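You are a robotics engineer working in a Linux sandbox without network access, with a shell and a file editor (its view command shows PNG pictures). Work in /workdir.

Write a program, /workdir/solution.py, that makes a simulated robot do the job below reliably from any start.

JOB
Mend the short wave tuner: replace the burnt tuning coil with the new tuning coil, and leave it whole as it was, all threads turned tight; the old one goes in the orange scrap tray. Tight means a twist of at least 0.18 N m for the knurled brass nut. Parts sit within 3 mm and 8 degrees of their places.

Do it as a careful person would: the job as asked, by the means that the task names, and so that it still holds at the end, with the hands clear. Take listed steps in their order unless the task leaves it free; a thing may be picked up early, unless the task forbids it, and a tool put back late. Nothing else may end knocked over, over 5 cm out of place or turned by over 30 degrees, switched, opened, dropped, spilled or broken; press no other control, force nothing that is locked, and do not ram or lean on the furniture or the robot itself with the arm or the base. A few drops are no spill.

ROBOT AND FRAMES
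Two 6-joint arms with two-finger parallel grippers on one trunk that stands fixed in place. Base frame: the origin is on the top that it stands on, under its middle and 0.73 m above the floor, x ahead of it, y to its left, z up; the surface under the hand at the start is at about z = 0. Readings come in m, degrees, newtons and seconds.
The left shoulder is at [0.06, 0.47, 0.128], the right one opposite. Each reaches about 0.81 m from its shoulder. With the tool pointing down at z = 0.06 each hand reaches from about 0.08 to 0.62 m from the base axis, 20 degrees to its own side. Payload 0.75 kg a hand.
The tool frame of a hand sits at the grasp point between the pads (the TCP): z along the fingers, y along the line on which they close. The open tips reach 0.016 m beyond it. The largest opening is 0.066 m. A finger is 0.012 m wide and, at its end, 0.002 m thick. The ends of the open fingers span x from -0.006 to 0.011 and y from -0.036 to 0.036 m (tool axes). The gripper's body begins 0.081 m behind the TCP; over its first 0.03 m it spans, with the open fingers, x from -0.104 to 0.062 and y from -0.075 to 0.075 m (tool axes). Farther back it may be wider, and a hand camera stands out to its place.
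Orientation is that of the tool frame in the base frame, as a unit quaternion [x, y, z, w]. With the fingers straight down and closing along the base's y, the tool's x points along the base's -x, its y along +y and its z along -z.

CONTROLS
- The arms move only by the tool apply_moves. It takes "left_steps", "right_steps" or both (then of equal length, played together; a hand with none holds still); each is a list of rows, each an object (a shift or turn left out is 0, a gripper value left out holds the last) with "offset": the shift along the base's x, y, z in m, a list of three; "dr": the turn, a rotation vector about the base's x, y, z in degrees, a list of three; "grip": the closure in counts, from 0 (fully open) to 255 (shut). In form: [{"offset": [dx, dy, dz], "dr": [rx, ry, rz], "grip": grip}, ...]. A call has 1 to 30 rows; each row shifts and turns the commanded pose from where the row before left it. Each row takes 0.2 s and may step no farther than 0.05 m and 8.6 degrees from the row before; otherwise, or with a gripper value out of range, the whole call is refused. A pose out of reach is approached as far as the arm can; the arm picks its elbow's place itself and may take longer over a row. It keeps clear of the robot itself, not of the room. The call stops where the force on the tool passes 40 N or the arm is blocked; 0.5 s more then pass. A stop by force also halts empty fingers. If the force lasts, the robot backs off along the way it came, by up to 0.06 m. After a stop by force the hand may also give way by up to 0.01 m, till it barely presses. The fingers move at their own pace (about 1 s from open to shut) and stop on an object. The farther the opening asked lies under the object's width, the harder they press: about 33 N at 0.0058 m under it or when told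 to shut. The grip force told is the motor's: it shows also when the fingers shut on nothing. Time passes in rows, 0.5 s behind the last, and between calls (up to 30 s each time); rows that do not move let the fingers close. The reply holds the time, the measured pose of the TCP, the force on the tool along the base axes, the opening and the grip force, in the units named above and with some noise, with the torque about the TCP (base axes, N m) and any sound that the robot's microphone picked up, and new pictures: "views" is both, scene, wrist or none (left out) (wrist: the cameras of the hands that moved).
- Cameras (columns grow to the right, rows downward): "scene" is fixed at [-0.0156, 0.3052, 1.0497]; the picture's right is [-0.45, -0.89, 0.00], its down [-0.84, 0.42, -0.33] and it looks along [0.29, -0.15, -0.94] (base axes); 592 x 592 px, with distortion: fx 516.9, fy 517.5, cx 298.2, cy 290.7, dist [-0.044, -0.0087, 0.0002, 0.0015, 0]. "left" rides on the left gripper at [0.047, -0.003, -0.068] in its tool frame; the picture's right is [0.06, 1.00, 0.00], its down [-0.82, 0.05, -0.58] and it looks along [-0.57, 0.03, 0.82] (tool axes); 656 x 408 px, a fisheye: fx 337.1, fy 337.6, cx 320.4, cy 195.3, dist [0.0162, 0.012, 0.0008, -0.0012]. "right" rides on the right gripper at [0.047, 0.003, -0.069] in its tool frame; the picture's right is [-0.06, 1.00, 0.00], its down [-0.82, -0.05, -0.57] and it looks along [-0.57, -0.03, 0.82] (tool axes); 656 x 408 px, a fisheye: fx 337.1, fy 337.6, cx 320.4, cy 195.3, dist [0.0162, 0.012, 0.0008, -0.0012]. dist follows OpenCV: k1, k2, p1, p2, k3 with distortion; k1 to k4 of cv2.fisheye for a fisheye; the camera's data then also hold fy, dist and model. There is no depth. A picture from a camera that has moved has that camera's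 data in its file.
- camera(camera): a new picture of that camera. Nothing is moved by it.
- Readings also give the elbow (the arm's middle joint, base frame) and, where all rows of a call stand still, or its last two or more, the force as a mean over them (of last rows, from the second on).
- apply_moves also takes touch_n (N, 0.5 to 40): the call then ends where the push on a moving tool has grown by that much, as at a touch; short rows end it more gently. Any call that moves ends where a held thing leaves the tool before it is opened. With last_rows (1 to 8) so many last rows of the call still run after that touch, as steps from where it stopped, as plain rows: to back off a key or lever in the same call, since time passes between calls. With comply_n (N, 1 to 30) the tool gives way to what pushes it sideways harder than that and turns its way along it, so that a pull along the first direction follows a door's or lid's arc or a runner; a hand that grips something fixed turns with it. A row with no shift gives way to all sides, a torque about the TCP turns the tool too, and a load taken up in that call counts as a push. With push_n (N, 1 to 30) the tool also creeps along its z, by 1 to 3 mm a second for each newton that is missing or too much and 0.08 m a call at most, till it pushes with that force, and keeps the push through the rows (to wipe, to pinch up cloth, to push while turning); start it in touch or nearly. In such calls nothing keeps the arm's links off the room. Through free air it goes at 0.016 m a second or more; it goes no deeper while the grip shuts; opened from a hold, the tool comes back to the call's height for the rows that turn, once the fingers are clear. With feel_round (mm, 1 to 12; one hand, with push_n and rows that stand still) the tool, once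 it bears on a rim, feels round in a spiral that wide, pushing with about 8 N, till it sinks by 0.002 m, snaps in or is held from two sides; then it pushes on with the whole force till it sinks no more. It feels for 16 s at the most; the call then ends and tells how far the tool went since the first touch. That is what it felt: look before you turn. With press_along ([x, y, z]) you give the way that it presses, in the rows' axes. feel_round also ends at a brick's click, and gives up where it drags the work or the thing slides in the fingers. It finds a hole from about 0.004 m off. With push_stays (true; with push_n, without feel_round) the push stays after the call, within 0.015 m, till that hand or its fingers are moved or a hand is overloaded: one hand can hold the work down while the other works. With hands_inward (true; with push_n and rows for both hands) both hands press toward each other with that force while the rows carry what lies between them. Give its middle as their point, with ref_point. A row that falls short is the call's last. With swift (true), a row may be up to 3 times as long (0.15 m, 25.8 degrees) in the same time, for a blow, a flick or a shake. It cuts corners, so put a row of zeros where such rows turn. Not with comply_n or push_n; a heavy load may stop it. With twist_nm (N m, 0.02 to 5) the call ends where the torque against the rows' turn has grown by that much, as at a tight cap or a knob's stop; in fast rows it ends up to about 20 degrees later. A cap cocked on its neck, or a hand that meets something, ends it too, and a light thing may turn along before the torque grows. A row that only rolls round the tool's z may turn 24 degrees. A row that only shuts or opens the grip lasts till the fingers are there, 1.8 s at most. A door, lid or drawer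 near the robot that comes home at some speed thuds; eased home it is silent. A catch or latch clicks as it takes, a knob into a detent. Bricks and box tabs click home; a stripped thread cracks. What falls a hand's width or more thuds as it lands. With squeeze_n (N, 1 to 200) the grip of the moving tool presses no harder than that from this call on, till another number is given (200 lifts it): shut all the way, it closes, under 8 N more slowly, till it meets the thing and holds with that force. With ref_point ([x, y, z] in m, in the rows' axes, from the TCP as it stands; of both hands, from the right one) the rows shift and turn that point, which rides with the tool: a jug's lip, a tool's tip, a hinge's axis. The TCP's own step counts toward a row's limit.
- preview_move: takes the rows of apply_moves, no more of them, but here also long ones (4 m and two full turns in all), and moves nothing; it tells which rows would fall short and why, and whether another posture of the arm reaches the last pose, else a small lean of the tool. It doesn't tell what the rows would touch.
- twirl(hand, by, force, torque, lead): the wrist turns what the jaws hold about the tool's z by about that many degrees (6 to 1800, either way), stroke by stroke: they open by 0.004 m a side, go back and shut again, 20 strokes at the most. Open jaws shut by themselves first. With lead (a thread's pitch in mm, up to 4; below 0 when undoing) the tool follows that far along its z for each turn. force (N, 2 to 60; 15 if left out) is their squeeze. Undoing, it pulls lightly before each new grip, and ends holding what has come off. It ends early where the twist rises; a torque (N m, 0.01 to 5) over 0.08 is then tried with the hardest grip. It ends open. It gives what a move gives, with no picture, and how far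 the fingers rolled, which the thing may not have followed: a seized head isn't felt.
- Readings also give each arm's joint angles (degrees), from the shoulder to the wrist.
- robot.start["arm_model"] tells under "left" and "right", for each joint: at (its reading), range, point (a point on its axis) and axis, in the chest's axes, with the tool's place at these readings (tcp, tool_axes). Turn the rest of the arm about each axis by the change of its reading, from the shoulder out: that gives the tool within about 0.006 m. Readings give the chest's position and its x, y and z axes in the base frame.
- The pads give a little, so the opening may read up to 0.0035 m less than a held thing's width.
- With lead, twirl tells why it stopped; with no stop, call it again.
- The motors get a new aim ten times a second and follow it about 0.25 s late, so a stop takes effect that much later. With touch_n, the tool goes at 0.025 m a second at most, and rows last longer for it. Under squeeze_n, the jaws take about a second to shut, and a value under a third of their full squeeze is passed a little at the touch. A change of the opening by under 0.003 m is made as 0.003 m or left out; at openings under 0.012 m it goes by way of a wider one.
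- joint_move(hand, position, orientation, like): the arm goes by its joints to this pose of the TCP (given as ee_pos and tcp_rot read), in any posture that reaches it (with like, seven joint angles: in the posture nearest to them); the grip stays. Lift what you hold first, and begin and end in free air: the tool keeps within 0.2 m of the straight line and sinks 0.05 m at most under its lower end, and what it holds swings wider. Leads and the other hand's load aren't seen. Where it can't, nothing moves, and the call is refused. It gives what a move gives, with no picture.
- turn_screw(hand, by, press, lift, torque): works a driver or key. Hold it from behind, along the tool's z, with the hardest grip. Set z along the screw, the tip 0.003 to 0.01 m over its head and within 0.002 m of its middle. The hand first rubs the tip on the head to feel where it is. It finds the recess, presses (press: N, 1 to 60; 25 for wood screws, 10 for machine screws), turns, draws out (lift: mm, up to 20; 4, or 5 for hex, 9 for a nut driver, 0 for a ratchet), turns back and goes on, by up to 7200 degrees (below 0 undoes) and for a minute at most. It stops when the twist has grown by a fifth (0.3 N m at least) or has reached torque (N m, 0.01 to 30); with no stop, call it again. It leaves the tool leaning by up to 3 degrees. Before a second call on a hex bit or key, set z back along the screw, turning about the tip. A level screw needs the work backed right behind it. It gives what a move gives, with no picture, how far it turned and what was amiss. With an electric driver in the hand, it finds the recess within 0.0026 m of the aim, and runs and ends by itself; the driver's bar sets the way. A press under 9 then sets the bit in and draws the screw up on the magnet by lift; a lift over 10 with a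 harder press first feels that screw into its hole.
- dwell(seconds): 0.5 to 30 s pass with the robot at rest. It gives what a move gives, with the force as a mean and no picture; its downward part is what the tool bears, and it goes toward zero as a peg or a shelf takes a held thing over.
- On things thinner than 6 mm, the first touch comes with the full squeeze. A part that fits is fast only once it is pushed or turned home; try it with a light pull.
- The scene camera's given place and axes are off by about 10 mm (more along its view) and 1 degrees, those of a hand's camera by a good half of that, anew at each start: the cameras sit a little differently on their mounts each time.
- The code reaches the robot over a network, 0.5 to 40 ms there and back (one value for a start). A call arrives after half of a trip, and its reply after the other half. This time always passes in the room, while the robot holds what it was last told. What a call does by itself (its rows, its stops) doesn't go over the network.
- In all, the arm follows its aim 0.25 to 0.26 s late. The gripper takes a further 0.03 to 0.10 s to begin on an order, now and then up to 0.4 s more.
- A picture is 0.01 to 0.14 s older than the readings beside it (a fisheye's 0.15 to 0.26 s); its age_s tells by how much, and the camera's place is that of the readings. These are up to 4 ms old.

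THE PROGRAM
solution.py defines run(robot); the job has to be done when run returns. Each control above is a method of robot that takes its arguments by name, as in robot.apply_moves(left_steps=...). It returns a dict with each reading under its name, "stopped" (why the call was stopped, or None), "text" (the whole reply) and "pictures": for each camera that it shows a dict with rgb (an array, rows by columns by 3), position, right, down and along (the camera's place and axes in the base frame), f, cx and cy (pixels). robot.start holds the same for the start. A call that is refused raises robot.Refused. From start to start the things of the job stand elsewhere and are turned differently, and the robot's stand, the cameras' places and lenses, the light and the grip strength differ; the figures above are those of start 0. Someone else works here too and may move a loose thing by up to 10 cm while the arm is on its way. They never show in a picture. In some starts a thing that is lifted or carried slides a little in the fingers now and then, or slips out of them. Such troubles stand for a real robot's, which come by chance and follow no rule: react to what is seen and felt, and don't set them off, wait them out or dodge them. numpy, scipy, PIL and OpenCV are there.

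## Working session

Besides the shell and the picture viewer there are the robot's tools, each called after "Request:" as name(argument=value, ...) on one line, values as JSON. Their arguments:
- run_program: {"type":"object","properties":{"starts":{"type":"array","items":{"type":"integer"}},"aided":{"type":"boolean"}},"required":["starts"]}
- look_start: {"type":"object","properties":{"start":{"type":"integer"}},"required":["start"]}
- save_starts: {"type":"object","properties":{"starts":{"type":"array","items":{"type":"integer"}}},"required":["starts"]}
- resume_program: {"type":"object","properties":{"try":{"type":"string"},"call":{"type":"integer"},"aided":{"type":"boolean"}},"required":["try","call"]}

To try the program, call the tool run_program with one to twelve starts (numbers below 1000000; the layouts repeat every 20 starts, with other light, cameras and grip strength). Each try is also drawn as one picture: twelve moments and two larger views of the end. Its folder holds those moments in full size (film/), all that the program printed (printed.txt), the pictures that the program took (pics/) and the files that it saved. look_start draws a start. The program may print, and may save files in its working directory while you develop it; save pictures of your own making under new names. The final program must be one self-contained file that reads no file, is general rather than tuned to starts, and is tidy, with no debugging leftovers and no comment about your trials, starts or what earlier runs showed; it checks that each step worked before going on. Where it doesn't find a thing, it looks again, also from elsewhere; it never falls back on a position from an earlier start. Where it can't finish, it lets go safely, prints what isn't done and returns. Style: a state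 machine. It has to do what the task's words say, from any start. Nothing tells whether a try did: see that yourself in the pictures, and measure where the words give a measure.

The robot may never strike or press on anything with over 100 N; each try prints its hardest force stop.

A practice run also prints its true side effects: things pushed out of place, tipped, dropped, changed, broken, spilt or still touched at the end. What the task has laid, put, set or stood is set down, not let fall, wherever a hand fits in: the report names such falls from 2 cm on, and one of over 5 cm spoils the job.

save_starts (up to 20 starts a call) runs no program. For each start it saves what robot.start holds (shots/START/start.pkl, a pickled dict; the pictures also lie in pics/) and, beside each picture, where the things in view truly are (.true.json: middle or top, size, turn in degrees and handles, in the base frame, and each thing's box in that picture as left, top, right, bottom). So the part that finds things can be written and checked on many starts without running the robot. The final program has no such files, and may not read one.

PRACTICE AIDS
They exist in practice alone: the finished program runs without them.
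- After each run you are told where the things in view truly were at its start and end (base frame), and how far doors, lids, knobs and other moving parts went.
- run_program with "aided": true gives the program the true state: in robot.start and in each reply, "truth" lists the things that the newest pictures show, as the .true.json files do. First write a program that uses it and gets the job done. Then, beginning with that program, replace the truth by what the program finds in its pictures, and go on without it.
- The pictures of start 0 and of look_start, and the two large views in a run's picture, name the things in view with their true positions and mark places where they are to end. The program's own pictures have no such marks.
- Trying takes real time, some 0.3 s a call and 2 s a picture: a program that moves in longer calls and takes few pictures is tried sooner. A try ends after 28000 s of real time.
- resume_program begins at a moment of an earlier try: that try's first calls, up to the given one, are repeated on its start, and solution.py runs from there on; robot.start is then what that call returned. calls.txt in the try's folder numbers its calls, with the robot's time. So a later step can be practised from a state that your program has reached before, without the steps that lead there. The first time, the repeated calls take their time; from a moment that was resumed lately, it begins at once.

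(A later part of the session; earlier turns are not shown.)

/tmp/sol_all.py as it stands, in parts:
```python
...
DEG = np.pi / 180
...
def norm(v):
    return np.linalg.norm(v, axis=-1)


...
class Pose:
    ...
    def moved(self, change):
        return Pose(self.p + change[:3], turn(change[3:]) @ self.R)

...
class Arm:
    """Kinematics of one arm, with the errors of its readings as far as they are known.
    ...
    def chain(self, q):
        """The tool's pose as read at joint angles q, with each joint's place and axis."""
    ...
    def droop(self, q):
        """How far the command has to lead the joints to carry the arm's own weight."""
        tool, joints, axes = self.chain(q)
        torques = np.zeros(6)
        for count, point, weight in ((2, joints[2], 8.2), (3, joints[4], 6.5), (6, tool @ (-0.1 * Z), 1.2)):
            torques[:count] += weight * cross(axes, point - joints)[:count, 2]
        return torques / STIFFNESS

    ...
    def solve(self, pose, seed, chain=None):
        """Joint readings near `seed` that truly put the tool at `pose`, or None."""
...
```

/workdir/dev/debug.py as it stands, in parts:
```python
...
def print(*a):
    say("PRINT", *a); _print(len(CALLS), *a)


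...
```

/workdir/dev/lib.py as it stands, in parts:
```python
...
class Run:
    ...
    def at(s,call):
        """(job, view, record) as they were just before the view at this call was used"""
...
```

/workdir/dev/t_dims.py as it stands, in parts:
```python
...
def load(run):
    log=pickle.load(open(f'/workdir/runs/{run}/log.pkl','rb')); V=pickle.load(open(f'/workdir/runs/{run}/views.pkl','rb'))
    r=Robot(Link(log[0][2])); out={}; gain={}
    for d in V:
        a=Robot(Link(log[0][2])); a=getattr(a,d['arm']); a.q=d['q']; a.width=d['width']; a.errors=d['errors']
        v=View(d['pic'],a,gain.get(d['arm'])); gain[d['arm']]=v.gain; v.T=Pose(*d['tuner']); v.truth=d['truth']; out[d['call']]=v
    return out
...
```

```bash
cd /workdir/dev; cat p4_things.py; cat debug.py | head -150
```

```text
# ---------------------------------------------------------------- the things

# The tuner's frame has its origin under the rod, at the height of the base frame.
BOARD_TOP, TRAY_FLOOR, DECK, ROD_TOP = 0.010, 0.014, 0.056, 0.141
ROD_RADIUS, BORE = 2.9 * MM, 3.66 * MM
CAPACITOR = np.array([[-0.025, 0.08, DECK], [0.035, 0.12, 0.094]])


def is_board(colour):
    return blueness(colour) > 0.1


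def is_case(colour):
    return (np.abs(blueness(colour) - 0.03) < 0.045) & (np.abs(brightness(colour) - 0.45) < 0.22)


def is_brass(colour):
    return (blueness(colour) < np.where(brightness(colour) > 0.85, -0.025, -0.08)) & (greenness(colour) > 0.022)


def is_orange(colour):
    return (blueness(colour) < -0.22) & (greenness(colour) < -0.01)


def is_wood(colour):
    return (np.abs(blueness(colour) + 0.17) < 0.1) & (np.abs(greenness(colour) - 0.005) < 0.022)


def is_pale(colour):
    return (np.abs(blueness(colour)) < 0.075) & (brightness(colour) > 0.5)


def is_white(colour):
    return (np.abs(blueness(colour)) < 0.09) & (brightness(colour) > 0.68)


def is_burnt(colour):
    return (brightness(colour) < 0.33 + 0.2 * (blueness(colour) < -0.03)) & (np.abs(blueness(colour) + 0.06) < 0.11)


def is_metal(colour):
    return (np.abs(blueness(colour) - 0.02) < 0.09) & (brightness(colour) > 0.33)


def is_grey(colour):
    return (np.abs(blueness(colour) - 0.01) < 0.09) & (brightness(colour) > 0.24)


def ends(colour):
    """The test for an edge at which a colour ends."""
    return lambda inside, outside: colour(inside) & ~colour(outside)


def meets(colour, other):
    return lambda inside, outside: colour(inside) & other(outside)


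def either(test, other):
    return lambda inside, outside: test(inside, outside) | other(inside, outside)


def pale_edge(inside, outside):
    return is_pale(inside) & (norm(inside - outside) > 0.16)


def grey_edge(inside, outside):
    return is_grey(inside) & ((norm(inside - outside) > 0.16) | is_board(outside))


def mirror_edge(inside, outside):
    return (is_grey(inside) | is_board(inside)) & (norm(inside - outside) > 0.07)


def brass_edge(inside, outside):
    """Where brass ends; a face that mirrors a lamp is white, and only a little brighter than the bench."""
    glaring = is_white(inside) & is_pale(outside) & (brightness(outside) < 0.96 * brightness(inside))
    return (is_brass(inside) | glaring) & ~is_brass(outside)


def glare_edge(inside, outside):
    return is_white(inside) & (brightness(outside) < brightness(inside) - 0.15)


def mouth_edge(inside, outside):
    return (brightness(inside) < 0.36) & (brightness(outside) > brightness(inside) + 0.1)


def winding_edge(inside, outside):
    return (blueness(inside) < -0.06) & (blueness(outside) > blueness(inside) + 0.12)


def pit_edge(inside, outside):
    return brightness(outside) < 0.7 * brightness(inside)


def hole_edge(inside, outside):
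    return is_metal(inside) & (pit_edge(inside, outside) | is_brass(outside) | is_board(outside))


def dark_edge(inside, outside):
    return (brightness(inside) < 0.33) & (brightness(outside) > brightness(inside) + 0.12)


def fingers(width):
    def outline(eye):
        edges = []
        for side in (1, -1):
            corners = finger_outline(width, side)
            for a, b in zip(corners, corners[1:]):
                edges.append(segment(a + 0.07 * (b - a), b - 0.07 * (b - a), a + b - 2 * corners.mean(0),
                                     dark_edge, 1.5 * MM))
        return edges
    return outline


def thread_edge(inside, outside):
    return (is_brass(inside) | is_white(inside) & is_brass(outside)) & (norm(inside - outside) > 0.07)


def faces(eye, z, way):
    """Whether the eye looks on to an end face at height z that is turned `way`, up or down."""
    return way * (eye[2] - z) > 0.25 * norm(eye)


def bore(radius, z, test, count=20):
    rim = ring(radius, z, test, count)
    return rim._replace(outward=-rim.outward)


def holes(eye, height, radius=BORE, test=hole_edge):
    """The rim of a part's bore, in whichever end face the eye looks on."""
    return [bore(radius, z, test) for z, way in ((0.0, 1), (-height, -1)) if faces(eye, z, way)]


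class Block:
    """A box that stands on the board."""

    def __init__(self, name, colour, low, high, rounding, test):
        self.name, self.colour, self.rounding, self.test = name, colour, rounding, test
        self.low, self.high = np.array(low), np.array(high)
        self.size = min(self.high[:2] - self.low[:2]) / 2
        self.doubt = spread([self.size / 5, self.size / 5, 3 * MM], [1 * DEG, 1 * DEG, 8 * DEG])

    def outline(self, eye):
        return box_outline(eye, self.low, self.high, self.rounding, self.test)

    def solid(self, pose):
        return Box(pose, self.low, self.high)

    def middle(self, pose):
        return pose @ ((self.low + self.high) / 2)

    def rests(self, view, pixel, ground):
        """The poses in which the thing would show at `pixel`."""
        middle = view.at_height(pixel, self.high[2]) - Z * self.high[2]
        centred = Pose((self.low + self.high) * [-0.5, -0.5, 0])
        return [upright(middle, yaw) @ centred for yaw in np.arange(-90, 270, 12) * DEG]


class Part:
    """A round part; its frame lies in the middle of its top face, with z out of that face.

    The rod enters its bore at the depth `mouth`.  Laid on the rod, its top comes
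    to the height `loose`, and pressed or screwed down to the height `home`.
    """

    pins, squeeze = 0.0, 200
    doubt = spread([4 * MM, 4 * MM, 2.5 * MM], [1.5 * DEG, 1.5 * DEG, 8 * DEG])

    def __init__(self):
        self.size = self.radius
        self.length = self.height + self.pins

    def held_outline(self, eye):
        return self.outline(eye)

    def solid(self, pose):
        return Cylinder(pose, self.radius, -self.length, 0)

    def surface(self, pose):
        """Points all over the part."""
        depths = np.linspace(0, self.length, 2 + int(self.length / 0.02))
        return pose @ np.vstack([ring(r, -depth, None, count).points for depth in depths
                                 for r, count in ((self.radius, 16), (self.radius / 2, 4))])

    def grasp(self, tilt, beyond):
        """The tool's pose in the part's frame, with the grip point `beyond` the tool's centre."""
        return pointing(-Z * self.grip_depth, 0.0, tilt) @ Pose(-Z * beyond)

    def standing(self, place):
        return Pose(place + Z * self.length)

    def middle(self, pose):
        return pose @ (-Z * self.length / 2)

    def flipped(self, pose):
        return pose @ Pose(-Z * self.height, turn(Y * np.pi))

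    def lying(self, place, way, lean=0.0):
        """The part on its side over `place`, with its top towards the heading `way` and raised by `lean`."""
        middle = place + Z * (self.radius * np.cos(lean) + self.length / 2 * abs(np.sin(lean)))
        return Pose(middle, turn(Z * way) @ turn(Y * (np.pi / 2 - lean))) @ Pose(Z * self.length / 2)

    def rests(self, view, pixel, ground):
        """The poses in which the part would show at `pixel`."""
        top, side = (view.at_height(pixel, ground + rise) - Z * rise for rise in (self.length, self.radius))
        return ([self.standing(top), Pose(top, turn(Y * np.pi))]
                + [self.lying(side, way) for way in np.arange(0, 360, 15) * DEG])


class Nut(Part):
    name, colour = "nut", staticmethod(is_brass)
    radius, height, grip_depth, beyonds = 12.6 * MM, 13 * MM, 5 * MM, (12 * MM, 15 * MM)
    mouth, home, loose = 13 * MM, ROD_TOP, ROD_TOP + 5.5 * MM
    head, collar = 9.8 * MM, 8.6 * MM

    def flipped(self, pose):
        return pose @ Pose(-Z * self.head, turn(Y * np.pi))

    def held_outline(self, eye):
        return [edges._replace(test=either(edges.test, glare_edge)) for edges in self.outline(eye)]

    def outline(self, eye):
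        """A knurled head on a narrower collar.  Seen from the side, its faces mirror the board and lose their colour."""
        head, collar, test = self.head, self.collar, brass_edge
        if abs(eye[2] + head / 2) < 0.37 * norm(eye):
            rim = seam(eye, self.radius, -head, -Z, test)
            return [seam(eye, self.radius, 0, Z, test), only(rim, np.abs(rim.points @ unit(cross(Z, eye))) > collar),
                    seam(eye, collar, -self.height, -Z, test), *flanks(eye, self.radius, -head, 0, test)]
        edges = cylinder_outline(eye, self.radius, -head, 0, test)
        edges.append(ring(collar, -self.height, meets(is_brass, is_brass), 32) if eye[2] < 0
                     else half_ring(eye, self.radius, 0, thread_edge, True))
        return edges + holes(eye, self.height, 3.2 * MM, thread_edge)


class Can(Part):
    name, colour = "can", staticmethod(is_pale)
    radius, height, grip_depth, beyonds = 26.05 * MM, 72 * MM, 20 * MM, (7 * MM,)
    mouth, home, loose, squeeze = 2 * MM, 0.128, 0.128, 14

    def held_outline(self, eye):
        return self.outline(eye, mirror_edge)

    def outline(self, eye, test=grey_edge):
        edges = cylinder_outline(eye, self.radius, -self.height, 0, test, 5 * MM)
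        if faces(eye, 0.0, 1):
            edges[0] = ring(self.radius, 0, either(test, meets(is_board, is_pale)), 64)
        if faces(eye, -self.height, -1):
            edges[1] = ring(self.radius - 0.5 * MM, -self.height, either(mouth_edge, grey_edge), 64)
        if norm(eye) < 0.32 and (faces(eye, 0.0, 1) or norm(eye[:2]) < -0.27 * eye[2]):
            edges.append(bore(BORE, 0.0 if eye[2] > 0 else -2 * MM, hole_edge, 30))
        return edges


class Coil(Part):
    radius, height, grip_depth, beyonds = 16 * MM, 52 * MM, 19 * MM, (7 * MM, 11 * MM, 14 * MM)
    mouth, home, loose, pins = 52 * MM, 0.118, 0.126, 8 * MM


class NewCoil(Coil):
    name, colour = "new coil", staticmethod(is_orange)

    def outline(self, eye):
        first, last, joint = -12 * MM, -44 * MM, meets(is_grey, is_orange)
        return (cylinder_outline(eye, self.radius, -self.height, 0, grey_edge)[:2] + holes(eye, self.height)
                + flanks(eye, self.radius, first, 0, grey_edge) + flanks(eye, self.radius, -self.height, last, grey_edge)
                + flanks(eye, self.radius + 0.3 * MM, last, first, winding_edge)
                + [seam(eye, self.radius, first, -Z, joint), seam(eye, self.radius, last, Z, joint)])


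class BurntCoil(Coil):
    name, colour = "burnt coil", staticmethod(is_burnt)

    def held_outline(self, eye):
        return self.outline(eye, either(ends(is_burnt), dark_edge)) + holes(eye, self.height, test=pit_edge)

    def outline(self, eye, test=ends(is_burnt)):
        return cylinder_outline(eye, self.radius, -self.height, 0, test)


NUT, CAN, NEW, BURNT = Nut(), Can(), NewCoil(), BurntCoil()
TUNER = Block("tuner", is_case, (-0.06, -0.055, 0.016), (0.06, 0.135, DECK), 4 * MM, meets(is_case, is_board))
TRAY = Block("scrap tray", is_orange, (-0.05, -0.065, BOARD_TOP), (0.05, 0.065, 0.04), 4 * MM, ends(is_orange))
STAND = Block("coil stand", is_wood, (-0.025, -0.025, BOARD_TOP), (0.025, 0.025, 0.02), 0.5 * MM, ends(is_wood))


def rod_outline(eye, low):
    """The rod from its chamfered tip down to the height `low`."""
    high = ROD_TOP - 1.8 * MM
    return (flanks(eye, ROD_RADIUS, low, high, ends(is_brass), max(0.8 * MM, (high - low) / 20))
            + [half_ring(eye, 1.9 * MM, ROD_TOP, ends(is_brass), False, 20)])


def stripe_heading(view, pose):
    """The heading of the red stripe on a coil's top face, which lies over its pins; or None."""
    angles, radii = np.arange(0, 360) * DEG, np.linspace(6, 13, 8) * MM
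    flat = radii[:, None] * np.stack([np.cos(angles), np.sin(angles), 0 * angles], 1)[:, None]
    pixels = view.project(upright(pose.p) @ flat)
    colours = view.colours(pixels)
    redness = np.where(view.shows(pixels) & ~is_brass(colours), -greenness(colours) - blueness(colours) / 3, np.nan)
    redness = np.nan_to_num(redness - np.nanmedian(redness)).mean(1)
    profile = gaussian_filter1d(redness[:180] + redness[180:], 3, mode="wrap")
    weights = np.maximum(profile - profile.max() / 2, 0)
    return np.angle(weights @ np.exp(2j * angles[:180])) / 2 if profile.max() > 0.04 else None


def patches(view, thing):
    """Pixels in the middle of patches that have the thing's colour, those of about its size first."""
    mask = thing.colour(cv2.blur(view.image, (3, 3))).astype(np.uint8)
    mask = cv2.morphologyEx(mask, cv2.MORPH_CLOSE, np.ones((5, 5), np.uint8)) * (view.hidden == 0)
    depth = cv2.distanceTransform(np.pad(mask, 1), cv2.DIST_L2, 5)[1:-1, 1:-1]
    peaks = (depth > 2.5) & (depth == cv2.dilate(depth, np.ones((15, 15), np.uint8)))
    pixels = np.argwhere(peaks)[:, ::-1].astype(float)
    places = view.at_height(pixels, 0.03)
    sizes = depth[peaks] * norm(places - view.pose.p) / view.focal[0] / thing.size
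    chosen = []
    for k in np.argsort(np.abs(sizes - 0.9)):
        apart = all(norm(places[k] - places[other]) > 1.3 * thing.size for other in chosen)
        if apart and 0.18 < sizes[k] < 2.2 and norm(places[k] - view.pose.p) < min(0.6, 30 * thing.size):
            chosen.append(k)
    return pixels[chosen]


def search(view, thing, outline, guesses, doubt, possible=bool):
    """The best fit of a thing at or near one of the guessed poses, which may be far off."""
    step = max(2.5 * MM, thing.size / 6)
    return best_fit(view, outline, guesses, grid(X * step, Y * step, int(thing.size / step)), step, doubt, possible)




# ======================= dev logging only =======================
import pickle, traceback, time
np.set_printoptions(precision=1, suppress=True, linewidth=200)
LOG, VIEWS, CALLS = [], [], []


def say(*a):
    LOG.append(f"{len(CALLS):4d} " + " ".join(str(x) for x in a))


def md(d):
    return np.r_[d[:3] * 1e3, d[3:] / DEG]


class Logged:
    def __init__(self, link):
        self.link, self.start, self.Refused = link, link.start, link.Refused
        self.truth = None

    def __getattr__(self, name):
        def call(**k):
            r = getattr(self.link, name)(**k)
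            CALLS.append((name, k, {x: y for x, y in r.items() if x not in ("pictures",)}))
            if name == "camera": self.truth = r.get("truth")
            extra = [l for l in r["text"].split("\n") if not l.startswith(("time_s", "left_", "right_", "chest", "left joints", "right joints", "truth", "head pan")) and name != "camera"]
            if extra: say("!!", extra)
            return r
        return call


def wrap_method(cls, name, after, before=None):
    orig = getattr(cls, name)
    def f(self, *a, **k):
        if before: before(self, *a, **k)
        r = orig(self, *a, **k)
        if after: after(self, r, *a, **k)
        return r
    f.__name__, f.__doc__ = orig.__name__, orig.__doc__
    setattr(cls, name, f)


FITS = []
_fit = fit
def fit(views, outline, *a, **k):
    f = _fit(views, outline, *a, **k); FITS.append(f); return f
_best = best_fit
def best_fit(*a, **k):
    f = _best(*a, **k); FITS.append(f); return f

TRUE = {NUT: "knurled brass nut", CAN: "screening can", NEW: "new tuning coil", BURNT: "burnt tuning coil", TRAY: "orange scrap tray", TUNER: "tuner case", STAND: ""}
JOB = []
def true_of(thing):
    for t in JOB[0].robot.link.truth or []:
        if t["name"] == TRUE[thing] and "centre" in t: return t
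def vs_truth(thing, pose):
    t = true_of(thing)
    if not t or pose is None: return ""
    c = pose @ (-Z * thing.length / 2) if isinstance(thing, Part) else pose @ np.array([0, 0.04 * (thing is TUNER), t["centre"][2]])
    return f"err {(c - t['centre']) * 1e3} tilt {np.arccos(np.clip(pose.axis[2], -1, 1)) / DEG:.0f}/{t['tilt']}"
_pl = plausible
def plausible(f): FITS.append(f); return _pl(f)
_cv = convincing
def convincing(f): FITS.append(f); return _cv(f)
def lastfit():
    return f"{FITS[-1].found}/{FITS[-1].share:.2f}" if FITS else "-"
def on_view(self, v, pic, arm):
    VIEWS.append(dict(call=len(CALLS), arm=arm.name, pic=pic, q=arm.q, width=arm.width, errors=arm.errors, gain=v.gain, tuner=(self.tuner.p, self.tuner.R),
                      on_rod={p.name: z for p, z in self.on_rod.items()}, places={p.name: (x.p, x.R) for p, x in self.places.items()},
                      held=arm.held and (arm.held.part.name, arm.held.grasp.p, arm.held.grasp.R), truth=JOB[0].robot.link.truth))
    say("view", len(VIEWS) - 1, arm.name)
wrap_method(Bench, "view", on_view)
wrap_method(Bench, "see", lambda s, r, v, t, **k: say("  see", t.name, lastfit(), None if r is None else (r.p * 1e3), "rod" if t in s.on_rod else "", vs_truth(t, r)), lambda *a, **k: FITS.clear())
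PRE = {}
def pre_tuner(s, v): FITS.clear(); PRE["t"] = v.pose.inv() @ (s.tuner @ (Z * ROD_TOP))
wrap_method(Bench, "see_tuner", lambda s, r, v: say("  tuner", r, len(FITS), lastfit(), "rod moved in view", v.pose.R @ (v.pose.inv() @ (s.tuner @ (Z * ROD_TOP)) - PRE["t"]) * 1e3, vs_truth(TUNER, s.tuner)), pre_tuner)
def pre_hold(s, v): FITS.clear(); PRE["h"] = v.arm.held.grasp
wrap_method(Bench, "see_hold", lambda s, r, v: say("  hold", r, len(FITS), lastfit(), "change", md(v.arm.held.grasp.inv().change_from(PRE["h"].inv())), vs_truth(v.arm.held.part, load_pose(v.arm))), pre_hold)
def state_of(arm):
    o = f"{arm.name[0]} w {arm.width * 1e3:.1f} up {arm.upthrust:.1f} tw {arm.twist:.2f}"
    p = load_pose(arm) if arm.held else arm.tool
    return o + f" {'load' if arm.held else 'tool'} {(JOB[0].bench.tuner.inv() @ p).p * 1e3}"
wrap_method(Hands, "plan", lambda s, r, part, *a, **k: say("plan", part.name, r and (r.arm.name, round(np.arctan2(r.grasp.axis[0], -r.grasp.axis[2]) / DEG), r.arm.posture(r.pose @ r.grasp) / DEG)))
wrap_method(Hands, "close_on", lambda s, r, arm, *a: say("gripped", state_of(arm)))
wrap_method(Hands, "lower", lambda s, r, arm, *a: say("lowered", f"{r * 1e3:.1f}", state_of(arm)))
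wrap_method(Robot, "reset_aim", lambda s, r, arm: say("  reset aim", arm.slack / DEG))
wrap_method(Robot, "exert", lambda s, r, arm, force, *a, **k: say("  exert", force, state_of(arm)))
wrap_method(Robot, "roll", lambda s, r, arm, angle, *a, **k: say("  roll", round(angle / DEG, 1), state_of(arm)))
wrap_method(Robot, "feel", lambda s, r, arm, rise, *a, **k: say("  feel", round(rise * 1e3, 1), r, len(CALLS) - PRE["f"], state_of(arm)), lambda *a, **k: PRE.update(f=len(CALLS)))
wrap_method(Robot, "settle", lambda s, r, arm, *a, **k: say("  settle", len(CALLS) - PRE["s"], md(a[0].change_from(arm.tool))), lambda *a, **k: PRE.update(s=len(CALLS)))
for _n in [n for n, f in vars(Job).items() if callable(f) and f.__doc__ and f.__doc__[0].islower()]:
    wrap_method(Job, _n, None, lambda s, *a, n=_n: say("STATE", n))
_stripe = stripe_heading
def stripe_heading(v, p):
    r = _stripe(v, p); say("  stripe", r and round(r / DEG, 1)); return r
_print = print
def print(*a):
    say("PRINT", *a); _print(len(CALLS), *a)


def run(robot):
    job = Job(Logged(robot)); JOB.append(job)
    try:
        job.run()
    except Exception:
        print(traceback.format_exc()[-900:])
    finally:
        open("log.txt", "w").write("\n".join(LOG) + "\n")
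        pickle.dump(dict(start=robot.start, views=VIEWS, calls=CALLS), open("views.pkl", "wb"))
```

```bash
cd /workdir/dev; export PYTHONPATH=.:$PYTHONPATH; ./L 034_start135 0 30 260; cat t_calls.py; python3 t_calls.py 034_start135 left 8 20; sed -n 1,20p ../runs/034_start135/calls.txt | cut -c1-200; cat lib.py
```

```text
   0 STATE survey
   1   tuner True 5 93/0.62 rod moved in view [347.  -90.8 -10.8] err [-5.4 -1.1  0. ] tilt 0/0
   2   tuner True 1 96/0.60 rod moved in view [-12.8   8.9   1.9] err [-1.8 -3.4  0. ] tilt 0/0
   6   tuner True 1 144/0.83 rod moved in view [-1.5 -2.1  1.7] err [-0.2 -3.2  0. ] tilt 0/0
   9   tuner True 1 101/0.62 rod moved in view [-0.  -0.2  0.3] err [ 0.7 -4.   0. ] tilt 0/0
  12   tuner True 1 112/0.78 rod moved in view [ 0.2 -0.3 -0.5] err [ 1.4 -4.4  0. ] tilt 0/0
  13 !! ['stops so far: 1', 'stopped in row 27 (left hand): the arm was blocked; the commanded pose is now the measured one']
  13 PRINT Trouble in finding the tuner, the tray and the new coil: the left hand did not get where it had to go
  13 STATE recover
  13 STATE survey
  14 !! ['stops so far: 1']
  15   tuner False 7 29/0.15 rod moved in view [0. 0. 0.] err [ 1.4 -4.4  0. ] tilt 0/0
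  16   tuner False 7 49/0.23 rod moved in view [0. 0. 0.] 
  17 !! ['stops so far: 1']
  18 !! ['stops so far: 1']
  19 !! ['stops so far: 1']
  19   reset aim [  1.7 -31.8  62.8  -0.2 -43.3   0.4]
  20 !! ['stops so far: 1']
  21   tuner True 1 147/0.89 rod moved in view [ 3.3  7.  -8. ] err [-3.8 -3.3  0. ] tilt 0/0
  22 !! ['stops so far: 1']
  23 !! ['stops so far: 1']
  24   tuner True 1 99/0.61 rod moved in view [-0.5  0.9  3.2] err [-2.9 -4.1  0. ] tilt 0/0
  25 !! ['stops so far: 1']
  26 !! ['stops so far: 1']
  27   tuner True 1 108/0.76 rod moved in view [ 0.3 -0.5 -0. ] err [-2.8 -4.8  0. ] tilt 0/0
  28 !! ['stops so far: 1']
  29 !! ['stops so far: 1']
  30 !! ['stops so far: 1']
from lib import *
r=Run(sys.argv[1]); h=sys.argv[2]
for k in range(int(sys.argv[3]),int(sys.argv[4])):
    n,a,x=r.calls[k-1]
    if n!='camera': print(k,n[:6],x.get('time_s'),'w',x[h+'_gripper_width'],'gf',x[h+'_grasp_force'],'F',x[h+'_wrist_force'],'T',x[h+'_ft_torque'],'j6',x[h+'_joint angles'][-1],'p',x[h+'_ee_pos'],x.get('heard') or '',x.get('stopped') or '')
8 dwell 13.9 w 0.066 gf 0.0 F [6.3, -14.1, 7.6] T [0.06, 0.05, -0.04] j6 15.5 p [0.3223, -0.0549, 0.179]  
10 apply_ 17.7 w 0.066 gf 0.1 F [9.1, -12.6, 8.2] T [-0.02, -0.04, 0.1] j6 -39.8 p [0.3626, -0.04, 0.1693]  
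11 dwell 18.9 w 0.066 gf 0.1 F [9.6, -12.5, 8.4] T [-0.03, -0.05, 0.06] j6 -39.8 p [0.3626, -0.04, 0.1691]  
13 apply_ 25.4 w 0.066 gf 0.1 F [3.9, -1.9, 2.9] T [-0.02, -0.14, 0.0] j6 -2.1 p [0.5417, 0.3101, 0.2584]  stopped in row 27 (left hand): the arm was blocked; the commanded pose is now the measured one
14 dwell 26.6 w 0.066 gf 0.1 F [4.1, -1.4, 2.1] T [-0.03, -0.1, 0.01] j6 -2.1 p [0.5417, 0.3101, 0.2583]  
17 apply_ 29.1 w 0.066 gf 0.0 F [4.2, -1.2, 3.9] T [-0.05, -0.15, 0.0] j6 -2.1 p [0.5418, 0.3101, 0.2581]  
18 apply_ 32.3 w 0.066 gf 0.0 F [6.7, -12.0, 9.9] T [0.05, 0.0, -0.04] j6 0.0 p [0.3232, -0.0068, 0.2554]  
19 joint_ 33.0 w 0.066 gf 0.1 F [6.5, -12.2, 9.5] T [0.07, 0.0, -0.05] j6 0.0 p [0.3228, -0.007, 0.2553]  
1 0.1 s camera
2 1.8 s camera
3 4.8 s apply_moves
4 7.8 s apply_moves
5 8.9 s dwell
6 8.9 s camera
7 12.7 s apply_moves
8 13.9 s dwell
9 13.9 s camera
10 17.7 s apply_moves
11 18.9 s dwell
12 18.9 s camera
13 25.4 s apply_moves
14 26.6 s dwell
15 26.6 s camera
16 27.3 s camera
17 29.1 s apply_moves
18 32.3 s apply_moves
19 33.0 s joint_move
20 34.2 s dwell
import glob,sys,pickle
sys.path.insert(0,'/workdir/dev')
src=''.join(open(f).read() for f in sorted(glob.glob('/workdir/dev/p[0-9]*.py')))
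open('/tmp/sol_all.py','w').write(src)
exec(compile(src,'/tmp/sol_all.py','exec'))
from mont import mont
np.set_printoptions(precision=2,suppress=True,linewidth=200)
class Link:
    def __init__(s,start): s.start=start
def draw(view,outline,pose,sc=1,flip=True,im=None,col=(0,255,0)):
    if im is None:
        im=cv2.resize(np.clip(view.image[:,:,::-1]*255,0,255).astype(np.uint8),None,fx=sc,fy=sc,interpolation=cv2.INTER_CUBIC)
    for e in outline(pose.inv()@view.pose.p):
        if len(e.points)==0: continue
        px=view.project(pose@e.points); ok=view.shows(px)
        for p,o in zip(px,ok): cv2.circle(im,tuple(int(x) for x in np.clip((p+0.5)*sc-0.5,-1e4,1e4)*16),14,col if o else (0,0,255),-1,cv2.LINE_AA,4)
    return im[::-1,::-1].copy() if flip else im
def mmdeg(d): return np.r_[d[:3]*1e3,d[3:]/DEG]
def fit_dims(groups,model,P,prior=None,iters=6,doubt=None,verbose=True):
    """groups: list of (views,pose). Gauss-Newton over dims P and per-group poses."""
    P=P.copy(); poses=[g[1] for g in groups]; doubt=spread(5*MM,3*DEG) if doubt is None else doubt
    for it in range(iters):
        reach=[7,7,4,4,3,3,3,3][it]
        n=len(P); H=np.zeros((n+6*len(groups),)*2); b=np.zeros(len(H)); res=[]
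        for gi,(views,g0) in enumerate(groups):
            pose=poses[gi]
            for v in views:
                eye=pose.inv()@v.pose.p; E=model(P)(eye)
                dE=[model(P+1e-6*np.eye(n)[k])(eye) for k in range(n)]
                for ei,e in enumerate(E):
                    if len(e.points)==0 or any(len(d[ei].points)!=len(e.points) for d in dE): continue
                    seen=v.shows(v.project(pose@e.points))
                    if not seen.any(): continue
                    rows,off=measure(v,lambda _:[e],pose,reach)
                    m=off[np.arange(len(off)),np.abs(off).argmin(1)]; m=np.clip(m,-1e3,1e3)
                    J=np.zeros((len(m),len(H))); J[:,n+6*gi:n+6*gi+6]=rows
                    for k in range(n): J[:,k]=(rows[:,:3]*(((dE[k][ei].points-e.points)/1e-6)[seen]@pose.R.T)).sum(1)
                    w=1/(1+(m/max(0.8,reach/3))**2)**2/0.5**2
                    H+=J.T@(J*w[:,None]); b+=J.T@(w*m); res+=list(m)
            s=slice(n+6*gi,n+6*gi+6); Pi=np.linalg.inv(doubt); H[s,s]+=Pi; b[s]-=Pi@pose.change_from(g0)
        pr=np.full(n,3*MM) if prior is None else prior
        H[:n,:n]+=np.diag(1/pr**2)
        d=np.linalg.solve(H,b); P+=d[:n]; poses=[p.moved(d[n+6*i:n+6*i+6]) for i,p in enumerate(poses)]
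        res=np.array(res)
        if verbose: print(P*1e3,(np.abs(res)<1).mean().round(2),np.median(np.abs(res)).round(2))
    return P,poses
def rep(f,*pairs):
    s=open('/workdir/dev/'+f).read()
    for a,b in pairs:
        assert a in s,(f,a); s=s.replace(a,b)
    open('/workdir/dev/'+f,'w').write(s)

PARTS={p.name:p for p in (NUT,CAN,NEW,BURNT,TRAY,STAND,TUNER)}
class Run:
        s.d=pickle.load(open(f'/workdir/runs/{path}/views.pkl','rb')); s.views=s.d['views']; s.calls=s.d['calls']
    def at(s,call):
        """(job, view, record) as they were just before the view at this call was used"""
        v=min(s.views,key=lambda v:abs(v['call']-call))
        job=Job(Link(s.d['start'])); arm=getattr(job.robot,v['arm']); b=job.bench
        arm.q,arm.width,arm.errors=v['q'],v['width'],v['errors']
        b.survey.tuner=Pose(*v['tuner']); b.survey.knows_tuner=True
        b.on_rod={PARTS[n]:z for n,z in v['on_rod'].items()}; b.places={PARTS[n]:Pose(*x) for n,x in v['places'].items()}
        if v['held']: arm.held=Hold(PARTS[v['held'][0]],Pose(*v['held'][1:]))
        return job,View(v['pic'],arm,v['gain']),v
def grid_im(ims,cols,path):
    h=max(i.shape[0] for i in ims); w=max(i.shape[1] for i in ims)
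    out=np.zeros((h*((len(ims)+cols-1)//cols),w*cols,3),np.uint8)
    for k,i in enumerate(ims): out[h*(k//cols):h*(k//cols)+i.shape[0],w*(k%cols):w*(k%cols)+i.shape[1]]=i
    cv2.imwrite(path,out)
def crop_at(im,v,p,sc,h=220):
    c=(v.size-1-v.project(p))*sc; x,y=int(c[0]),int(c[1]); im=cv2.copyMakeBorder(im,600,600,600,600,0); return im[max(0,y+600-h):y+600+h,max(0,x+600-h):x+600+h]
```

```bash
cd /workdir/dev; export PYTHONPATH=.:$PYTHONPATH; cat > /tmp/a.py <<'E'
from lib import *
r=Run('034_start135')
for k in (11,13,14,17,18):
    n,a,x=r.calls[k-1]
    print(k,n,x['time_s'])
    for h in ('left','right'):
        print('  ',h,x[h+'_ee_pos'],x[h+'_joint angles'],x[h+'_elbow'],x[h+'_wrist_force'])
    if 'left_steps' in a: print(len(a['left_steps']))
n,a,x=r.calls[12]
print(x['text'])
print(r.d['start']['arm_model']['left']['range'])
job,v,rec=r.at(12)
arm=job.robot.left
p=arm.chain(arm.q+arm.droop(arm.q))[0]; q=arm.q
for i,s in enumerate(a['left_steps']):
    p=p.moved(np.r_[s['offset'],np.array(s['dr'])*DEG]); q=arm.solve(p,q,arm.chain)
    print(i+1,p.p,q/DEG)
E
python3 /tmp/a.py; ls ../runs/034_start135/film | head -20; ls ../runs/034_start135/pics | head
```

```text
11 dwell 18.9
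   left [0.3626, -0.04, 0.1691] [53.3, 60.0, 0.0, 4.3, 18.8, 105.8, -39.8] [0.2329, 0.2381, 0.2272] [9.6, -12.5, 8.4]
   right [0.275, -0.3914, 0.2008] [16.5, -24.7, 0.0, 119.6, 4.1, 84.9, -2.4] [-0.0079, -0.4901, 0.4251] [1.9, 1.1, 0.5]
13 apply_moves 25.4
   left [0.5417, 0.3101, 0.2584] [19.2, 49.4, 0.0, 3.7, -2.5, 126.6, -2.1] [0.312, 0.3821, 0.278] [3.9, -1.9, 2.9]
   right [0.2748, -0.3916, 0.2006] [16.5, -24.7, 0.0, 119.7, 4.1, 84.9, -2.4] [-0.009, -0.4899, 0.4249] [1.1, -0.1, 0.6]
27
14 dwell 26.6
   left [0.5417, 0.3101, 0.2583] [19.2, 49.4, 0.0, 3.7, -2.5, 126.6, -2.1] [0.312, 0.3821, 0.278] [4.1, -1.4, 2.1]
   right [0.2748, -0.3916, 0.2006] [16.5, -24.8, 0.0, 119.7, 4.1, 84.9, -2.4] [-0.009, -0.4899, 0.4249] [1.3, 0.4, 0.2]
17 apply_moves 29.1
   left [0.5418, 0.3101, 0.2581] [19.2, 49.4, 0.0, 3.8, -2.5, 126.6, -2.1] [0.312, 0.3821, 0.278] [4.2, -1.2, 3.9]
   right [0.2798, -0.3996, 0.1971] [17.8, -23.4, 0.0, 119.2, -0.1, 85.1, 0.4] [-0.0009, -0.4901, 0.4271] [-2.0, -2.3, -1.4]
18 apply_moves 32.3
   left [0.3232, -0.0068, 0.2554] [60.9, 50.0, 0.0, 3.8, 0.6, 116.3, 0.0] [0.19, 0.236, 0.275] [6.7, -12.0, 9.9]
   right [0.2802, -0.3995, 0.1976] [17.8, -23.4, 0.0, 119.1, -0.1, 85.2, 0.4] [-0.0009, -0.4901, 0.4271] [-1.5, -1.2, -2.0]
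13
time_s: 25.4
left_ee_pos: [0.5417, 0.3101, 0.2584]
left_tcp_rot: [0.171, 0.985, 0.017, 0.006]
left_wrist_force: [3.9, -1.9, 2.9]
left_ft_torque: [-0.02, -0.14, 0.0]
left_gripper_width: 0.066
left_grasp_force: 0.1
left_joint angles: [19.2, 49.4, 0.0, 3.7, -2.5, 126.6, -2.1]
left_elbow: [0.312, 0.3821, 0.278]
right_ee_pos: [0.2748, -0.3916, 0.2006]
right_tcp_rot: [-0.161, 0.986, 0.036, -0.002]
right_wrist_force: [1.1, -0.1, 0.6]
right_ft_torque: [-0.04, 0.05, -0.03]
right_gripper_width: 0.066
right_grasp_force: 0.1
right_joint angles: [16.5, -24.7, 0.0, 119.7, 4.1, 84.9, -2.4]
right_elbow: [-0.009, -0.4899, 0.4249]
left joints allow a turn about the tool's z of: [140.0, -150.0]
chest position: [-0.0, -0.0001, 0.1282]
chest axes: [[1.0, 0.0, 0.0], [0.0, 1.0, 0.0], [0.0, 0.0, 1.0]]
stops so far: 1
stopped in row 27 (left hand): the arm was blocked; the commanded pose is now the measured one
[[-175.0, 175.0], [-104.0, 70.0], [0.0, 0.0], [2.0, 178.0], [-175.0, 175.0], [-105.0, 126.0], [-175.0, 175.0]]
00_0s.png
01_38s.png
02_72s.png
03_124s.png
04_178s.png
05_257s.png
06_359s.png
07_500s.png
08_650s.png
09_801s.png
10_935s.png
11_1046s.png
000_left.json
000_left.png
000_right.json
000_right.png
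000_scene.json
000_scene.png
001_left.json
001_left.png
002_right.json
002_right.pngTraceback (most recent call last):
  File "/tmp/a.py", line 17, in <module>
    print(i+1,p.p,q/DEG)
                  ~^~~~
TypeError: unsupported operand type(s) for /: 'NoneType' and 'float'
```

```bash
cd /workdir/dev; export PYTHONPATH=.:$PYTHONPATH; cat > /tmp/a.py <<'E'
from lib import *
r=Run('034_start135')
for k in range(3,34):
    n,a,x=r.calls[k-1]
    if n=='camera': continue
    print(k,n,x['time_s'],[ (kk,len(v)) for kk,v in a.items() if 'steps' in kk], x['left_ee_pos'],x['left_joint angles'])
    if n=='joint_move': print(a, x['text'][-300:])
E
python3 /tmp/a.py
```

```text
3 apply_moves 4.8 [('right_steps', 10)] [0.2882, 0.026, 0.264] [62.8, 45.7, 0.0, 10.2, 0.1, 125.7, 62.3]
4 apply_moves 7.8 [('left_steps', 12)] [0.314, -0.0092, 0.2442] [62.8, 51.2, 0.0, 3.8, -2.2, 117.7, -1.4]
5 dwell 8.9 [] [0.3141, -0.0092, 0.2441] [62.8, 51.2, 0.0, 3.8, -2.2, 117.7, -1.4]
7 apply_moves 12.7 [('left_steps', 16)] [0.3223, -0.0548, 0.1792] [66.0, 58.3, 0.0, 4.1, -7.8, 107.7, 15.5]
8 dwell 13.9 [] [0.3223, -0.0549, 0.179] [66.0, 58.3, 0.0, 4.1, -7.8, 107.7, 15.5]
10 apply_moves 17.7 [('left_steps', 16)] [0.3626, -0.04, 0.1693] [53.3, 60.0, 0.0, 4.3, 18.8, 105.8, -39.8]
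11 dwell 18.9 [] [0.3626, -0.04, 0.1691] [53.3, 60.0, 0.0, 4.3, 18.8, 105.8, -39.8]
13 apply_moves 25.4 [('left_steps', 27)] [0.5417, 0.3101, 0.2584] [19.2, 49.4, 0.0, 3.7, -2.5, 126.6, -2.1]
14 dwell 26.6 [] [0.5417, 0.3101, 0.2583] [19.2, 49.4, 0.0, 3.7, -2.5, 126.6, -2.1]
17 apply_moves 29.1 [('right_steps', 3)] [0.5418, 0.3101, 0.2581] [19.2, 49.4, 0.0, 3.8, -2.5, 126.6, -2.1]
18 apply_moves 32.3 [('left_steps', 13)] [0.3232, -0.0068, 0.2554] [60.9, 50.0, 0.0, 3.8, 0.6, 116.3, 0.0]
19 joint_move 33.0 [] [0.3228, -0.007, 0.2553] [60.9, 50.0, 0.0, 3.8, 0.6, 116.3, 0.0]
{'hand': 'left', 'position': [0.2986276550858724, 0.005434204622559585, 0.25505315366393405], 'like': [62.58230365596758, 16.089185669714134, 0.0, 66.95799253827722, 0.6247719735069188, 72.0865610380896, 0.16222319409208097], 'orientation': [0.5052177939067932, 0.8355985865613215, -0.1169435473108245, 0.18125724702487314]} torque: [0.02, -0.06, 0.05]
right_gripper_width: 0.066
right_grasp_force: 0.1
right_joint angles: [17.8, -23.4, 0.0, 119.0, -0.1, 85.2, 0.4]
right_elbow: [-0.0009, -0.4901, 0.4271]
chest position: [-0.0, -0.0001, 0.1282]
chest axes: [[1.0, 0.0, 0.0], [0.0, 1.0, 0.0], [0.0, 0.0, 1.0]]
stops so far: 1
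20 dwell 34.2 [] [0.3228, -0.0071, 0.2552] [60.9, 50.1, 0.0, 3.8, 0.6, 116.3, 0.1]
22 apply_moves 37.8 [('left_steps', 15)] [0.3213, -0.0555, 0.1847] [66.0, 57.8, 0.0, 4.0, -7.6, 107.5, 15.7]
23 dwell 39.0 [] [0.3213, -0.0556, 0.1845] [66.0, 57.8, 0.0, 4.0, -7.7, 107.5, 15.7]
25 apply_moves 42.9 [('left_steps', 16)] [0.3646, -0.0404, 0.1758] [53.6, 59.3, 0.0, 4.3, 17.3, 105.4, -37.5]
26 dwell 44.0 [] [0.3646, -0.0403, 0.1756] [53.6, 59.3, 0.0, 4.3, 17.4, 105.4, -37.5]
28 apply_moves 50.0 [('left_steps', 27)] [0.2767, 0.4088, 0.1958] [17.7, -25.8, 0.0, 121.3, -2.2, 83.6, 0.6]
29 apply_moves 52.4 [('right_steps', 9)] [0.2765, 0.4095, 0.1952] [17.5, -25.9, 0.0, 121.5, -2.2, 83.5, 0.6]
30 dwell 53.5 [] [0.2764, 0.4096, 0.1951] [17.5, -25.9, 0.0, 121.5, -2.2, 83.5, 0.6]
32 apply_moves 56.0 [('right_steps', 9)] [0.2762, 0.4097, 0.1949] [17.5, -25.9, 0.0, 121.5, -2.2, 83.5, 0.6]
33 dwell 57.2 [] [0.2761, 0.4098, 0.1949] [17.5, -25.9, 0.0, 121.6, -2.2, 83.5, 0.6]
```

```bash
cd /workdir/dev; export PYTHONPATH=.:$PYTHONPATH; cat > /tmp/a.py <<'E'
from lib import *
import os
for d in sorted(os.listdir('../shots'),key=int):
    s=pickle.load(open(f'../shots/{d}/start.pkl','rb'))
    l,r=s['left_joint angles'],s['right_joint angles']
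    if min(l[3],r[3])<38: print(d,s['left_ee_pos'],l,s['right_ee_pos'],r)
r=Run('034_start135')
for k in (4,18,19): print([l for l in r.calls[k-1][2]['text'].split('\n') if not l.startswith(('left_','right_','chest'))])
a=Arm('left',r.d['start'])
for e in range(0,24,2):
    q=a.q.copy(); q[2]=e*DEG; j=a.chain(q)[1]; print(e,norm(j[4]-j[1]).round(4),end='; ')
print()
for p in sorted(glob.glob('../runs/03[1-4]_*/views.pkl')):
    R=Run(p.split('/')[2]); m=[min(c[2][h+'_joint angles'][3] for c in R.calls if h+'_joint angles' in c[2]) for h in ('left','right')]
    print(p.split('/')[2],m,end=' | ')
E
python3 /tmp/a.py
```

```text
1 [0.3287, 0.26, 0.2907] [38.1, -1.5, 0.0, 79.8, 0.0, 102.9, 37.8] [0.2841, -0.0429, 0.2673] [62.3, 32.5, 0.0, 34.4, 0.1, 114.4, 61.7]
5 [0.2852, 0.0436, 0.2677] [62.1, 32.2, 0.0, 34.7, 0.0, 114.3, 61.7] [0.3389, -0.2444, 0.2696] [38.9, 1.2, 0.0, 80.7, 0.1, 99.3, 38.8]
14 [0.3089, 0.1727, 0.2691] [50.1, 7.1, 0.0, 73.3, 0.1, 100.9, 49.8] [0.2853, -0.0382, 0.2675] [62.4, 34.6, 0.0, 30.5, 0.1, 116.1, 62.0]
15 [0.285, 0.0475, 0.2677] [61.9, 30.8, 0.0, 37.2, 0.1, 113.3, 61.5] [0.286, -0.2084, 0.3044] [49.1, -0.2, 0.0, 75.5, 0.2, 105.6, 48.7]
16 [0.2927, 0.1998, 0.2689] [49.2, 0.8, 0.0, 81.2, 0.0, 99.2, 49.0] [0.2839, -0.0479, 0.2673] [62.0, 30.6, 0.0, 37.6, 0.1, 113.1, 61.6]
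17 [0.2861, 0.0355, 0.2671] [62.5, 36.0, 0.0, 28.0, 0.0, 117.3, 62.0] [0.313, -0.278, 0.3157] [37.2, -5.1, 0.0, 79.0, -0.1, 107.1, 37.0]
19 [0.2854, 0.0435, 0.2677] [62.1, 32.4, 0.0, 34.5, 0.0, 114.4, 61.7] [0.3485, -0.2826, 0.2696] [33.0, -1.6, 0.0, 84.0, 0.0, 98.8, 32.7]
124 [0.3298, 0.2573, 0.2701] [38.2, -1.8, 0.0, 84.2, 0.0, 98.7, 38.0] [0.2843, -0.045, 0.2673] [62.2, 31.7, 0.0, 35.8, 0.1, 113.8, 61.6]
135 [0.2877, 0.0271, 0.2659] [62.8, 45.2, 0.0, 10.5, 0.0, 125.7, 62.3] [0.2946, -0.1948, 0.2697] [49.5, 1.8, 0.0, 79.9, 0.1, 99.5, 49.1]
['time_s: 7.8', "left joints allow a turn about the tool's z of: [170.0, -170.0]"]
['time_s: 32.3', "left joints allow a turn about the tool's z of: [170.0, -170.0]", 'stops so far: 1']
['time_s: 33.0', 'stops so far: 1']
0 0.603; 2 0.6039; 4 0.6047; 6 0.6053; 8 0.6056; 10 0.6059; 12 0.6059; 14 0.6057; 16 0.6054; 18 0.6048; 20 0.6041; 22 0.6032; 
031_start61 [27.5, 27.6] | 031_start63 [46.0, 27.5] | 032_start100 [24.6, 26.1] | 032_start107 [29.2, 46.1] | 032_start108 [26.7, 33.0] | 032_start113 [50.4, 30.0] | 032_start119 [28.8, 54.4] | 032_start128 [25.0, 28.5] | 032_start129 [50.0, 19.6] | 032_start9 [46.8, 15.2] | 033_start101 [23.2, 33.5] | 033_start111 [47.2, 33.8] | 033_start112 [31.6, 48.1] | 033_start114 [27.7, 25.3] | 033_start115 [31.5, 44.1] | 033_start117 [31.5, 47.9] | 033_start122 [44.2, 36.0] | 033_start123 [48.0, 32.2] | 033_start125 [29.2, 57.9] | 033_start126 [43.4, 33.8] | 033_start130 [44.7, 37.6] | 033_start136 [25.3, 32.5] | 034_start101 [26.7, 35.8] | 034_start114 [27.3, 25.8] | 034_start124 [25.8, 33.6] | 034_start127 [25.8, 46.0] | 034_start130 [44.9, 39.9] | 034_start131 [53.3, 36.0] | 034_start135 [3.7, 49.9] | 034_start138 [30.3, 33.9] | 
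```

```bash
cd /workdir/dev; export PYTHONPATH=.:$PYTHONPATH; ./L 034_start131 380 440 220; echo; ./L 034_start130 85 150 200
```

```text
 382   see scrap tray 22/0.73 [ 346.6 -280.6    0. ]  err [ 1.6 -0.6  0. ] tilt 0/0
 382   see nut 79/0.89 [ 160.4 -121.9   13.2]  err [ 0.4  1.  -0.3] tilt 1/0
 382 plan nut ('right', 0, array([ 74.7,  13.7, 115.1,  -0.5,  50.9, -26.8]))
 386   see nut 0/0.00 None  
 386 PRINT Trouble in putting the nut on the rod: the nut is not where it was
 386 STATE recover
 386 STATE lay_on_nut
 391   see scrap tray 27/0.87 [ 346.8 -280.6    0. ]  err [ 1.8 -0.6 -0. ] tilt 0/0
 391   see nut 84/1.00 [109.9 -75.6  13.2]  err [-0.   2.3 -0.3] tilt 1/0
 391 plan nut ('right', -48, array([ 70.5,  10.4, 140.6, 116.1,  26.3,  39.2]))
 396   see nut 73/0.81 [109.5 -76.   14.1]  err [-0.4  2.   0.6] tilt 1/0
 397   settle 0 [ 0.   0.  -0.7 -0.1 -0.2 -0.1]
 398 gripped r w 25.1 up 0.0 tw 0.00 load [-237.   -35.    14.1]
 401   feel 7.0 True 3 r w 25.1 up -2.1 tw 0.02 load [-237.9  -32.5   20.8]
 404   hold True 4 56/1.00 change [-1.  -0.2 -0.5  0.   5.6  0. ] err [-0.9  3.   1.1] tilt 5/0
 404 PRINT Trouble in putting the nut on the rod: the right hand did not get where it had to go
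 404 STATE recover
 409   hold True 4 53/1.00 change [ 0.1  0.  -0.1  0.2  0.8  0.2] err [-0.2  2.5  1.3] tilt 1/5
 412   feel -9.4 False 2 r w 24.7 up 7.2 tw 0.03 load [-185.4  -78.8   14.6]
 412 lowered 1.6 r w 24.7 up 7.2 tw 0.03 load [-185.4  -78.8   14.6]
 413   exert [0. 0. 0.] r w 24.7 up 0.7 tw -0.00 load [-185.5  -78.1   14.7]
 415 STATE lay_on_nut
 419   see nut 80/0.90 [ 160.8 -119.6   13.1]  err [ 0.8  1.4 -0.4] tilt 1/0
 419 plan nut ('right', 0, array([ 74.5,  14. , 114.6,   0.1,  51. , -27.6]))
 423   see nut 89/0.97 [ 160.3 -120.2   14.5]  err [0.3 0.7 1. ] tilt 1/0
 425   settle 1 [ 0.1  0.2  1.1 -0.2  0.1 -0.1]
 426 gripped r w 25.5 up 3.3 tw 0.01 load [-185.4  -80.4   14.5]
 430   feel 7.0 True 4 r w 25.5 up -0.8 tw 0.02 load [-184.4  -78.8   21. ]
 433   hold True 4 69/0.96 change [-0.4 -0.  -0.3 -0.   0.5  0. ] err [0.1 1.  1.9] tilt 1/0
 436   hold True 4 66/0.92 change [ 0.2  0.  -0.2  0.3 -0.1 -0. ] err [ 0.8 -2.   1.4] tilt 1/2
 436   tuner True 1 88/0.95 rod moved in view [-0.5 -0.1  0.2] err [ 1.3 -1.3  0. ] tilt 0/0
 440   hold True 4 66/0.92 change [-0.1  0.   0.2 -0.1 -0.4 -0. ] err [ 0.9 -1.   1.6] tilt 0/1

  85   roll -290.3 r w 23.6 up 0.3 tw -0.08 load [  1.2   0.1 145.2]
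  87   feel 5.0 False 2 r w 23.6 up -8.5 tw -0.10 load [  1.1   0.  145.3]
  88   exert [0. 0. 0.] r w 23.6 up -3.1 tw -0.07 load [  1.1   0.  145.2]
  90   roll 290.0 r w 39.6 up -1.5 tw 0.06 tool [  0.8  -0.2 152.6]
  92   tuner True 1 62/0.67 rod moved in view [-0.4  0.   0. ] err [ 2.  -6.2  0. ] tilt 0/0
  92   see nut 80/0.88 [346.5 -46.1 144.9] rod err [ 1.5 -6.1  0.4] tilt 0/0
  93   settle 1 [ 0.  -0.1 -0.9 -0.8  0.2 -0.2]
  94 gripped r w 25.1 up 0.1 tw -0.06 load [ -0.2   0.3 144.9]
  95   roll -289.0 r w 23.6 up -0.3 tw -0.05 load [  1.9   0.8 145.8]
 105   feel 5.0 False 10 r w 23.6 up -11.9 tw -0.10 load [ -2.2  -2.  146.2]
 106   exert [0. 0. 0.] r w 23.6 up 0.1 tw -0.00 load [ -3.   -2.  146.1]
 108   roll 289.9 r w 40.6 up -0.6 tw 0.06 tool [ -2.4  -3.1 153.7]
 110   tuner True 1 67/0.71 rod moved in view [-4.9 -2.8  0. ] err [ 1.7 -6.1  0. ] tilt 0/0
 110   see nut 79/0.88 [341.6 -48.9 146.1] rod err [ 1.7 -5.9  0.6] tilt 1/0
 115   settle 5 [-0.6 -0.7 -1.5  0.4 -0.2  0. ]
 116 gripped r w 25.3 up 3.3 tw -0.08 load [ -0.3   0.4 146.1]
 117   roll -289.9 r w 25.3 up 0.0 tw -0.04 load [  0.3   0.2 146.6]
 124   feel 5.0 False 7 r w 25.3 up -8.1 tw -0.08 load [ -0.   -0.1 146.7]
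 125   exert [0. 0. 0.] r w 25.3 up -0.0 tw 0.01 load [  0.   -0.2 146.6]
 127   roll 290.5 r w 40.3 up -1.4 tw 0.03 tool [ -0.3  -1.8 151.4]
 129   tuner True 1 61/0.66 rod moved in view [-0.5 -0.5  0. ] err [ 2.5 -5.6  0. ] tilt 0/0
 129   see nut 75/0.82 [341.2 -49.5 146.8] rod err [ 2.3 -6.4  0.3] tilt 1/0
 130   settle 1 [ 0.2  0.2  0.6  0.4 -0.5  0.1]
 131 gripped r w 23.6 up 0.1 tw -0.02 load [ -0.1  -0.3 146.8]
 132   roll -289.5 r w 23.6 up 0.1 tw -0.05 load [ -0.3   0.3 150.2]
 137   feel 5.0 True 5 r w 23.6 up -1.4 tw -0.02 load [ -0.5   0.2 157.1]
 142   feel 7.0 True 5 r w 23.6 up -1.4 tw 0.02 load [ -1.1  -0.  166.8]
 145   hold True 4 58/0.87 change [ 0.2 -0.2  0.3  0.2  1.3 -0. ] err [ 2.  -6.4  0.2] tilt 1/1
 148   hold True 4 65/0.97 change [ 0.   0.  -0.   0.  -0.1 -0. ] err [ 0.1 -5.1  0.4] tilt 1/2
```

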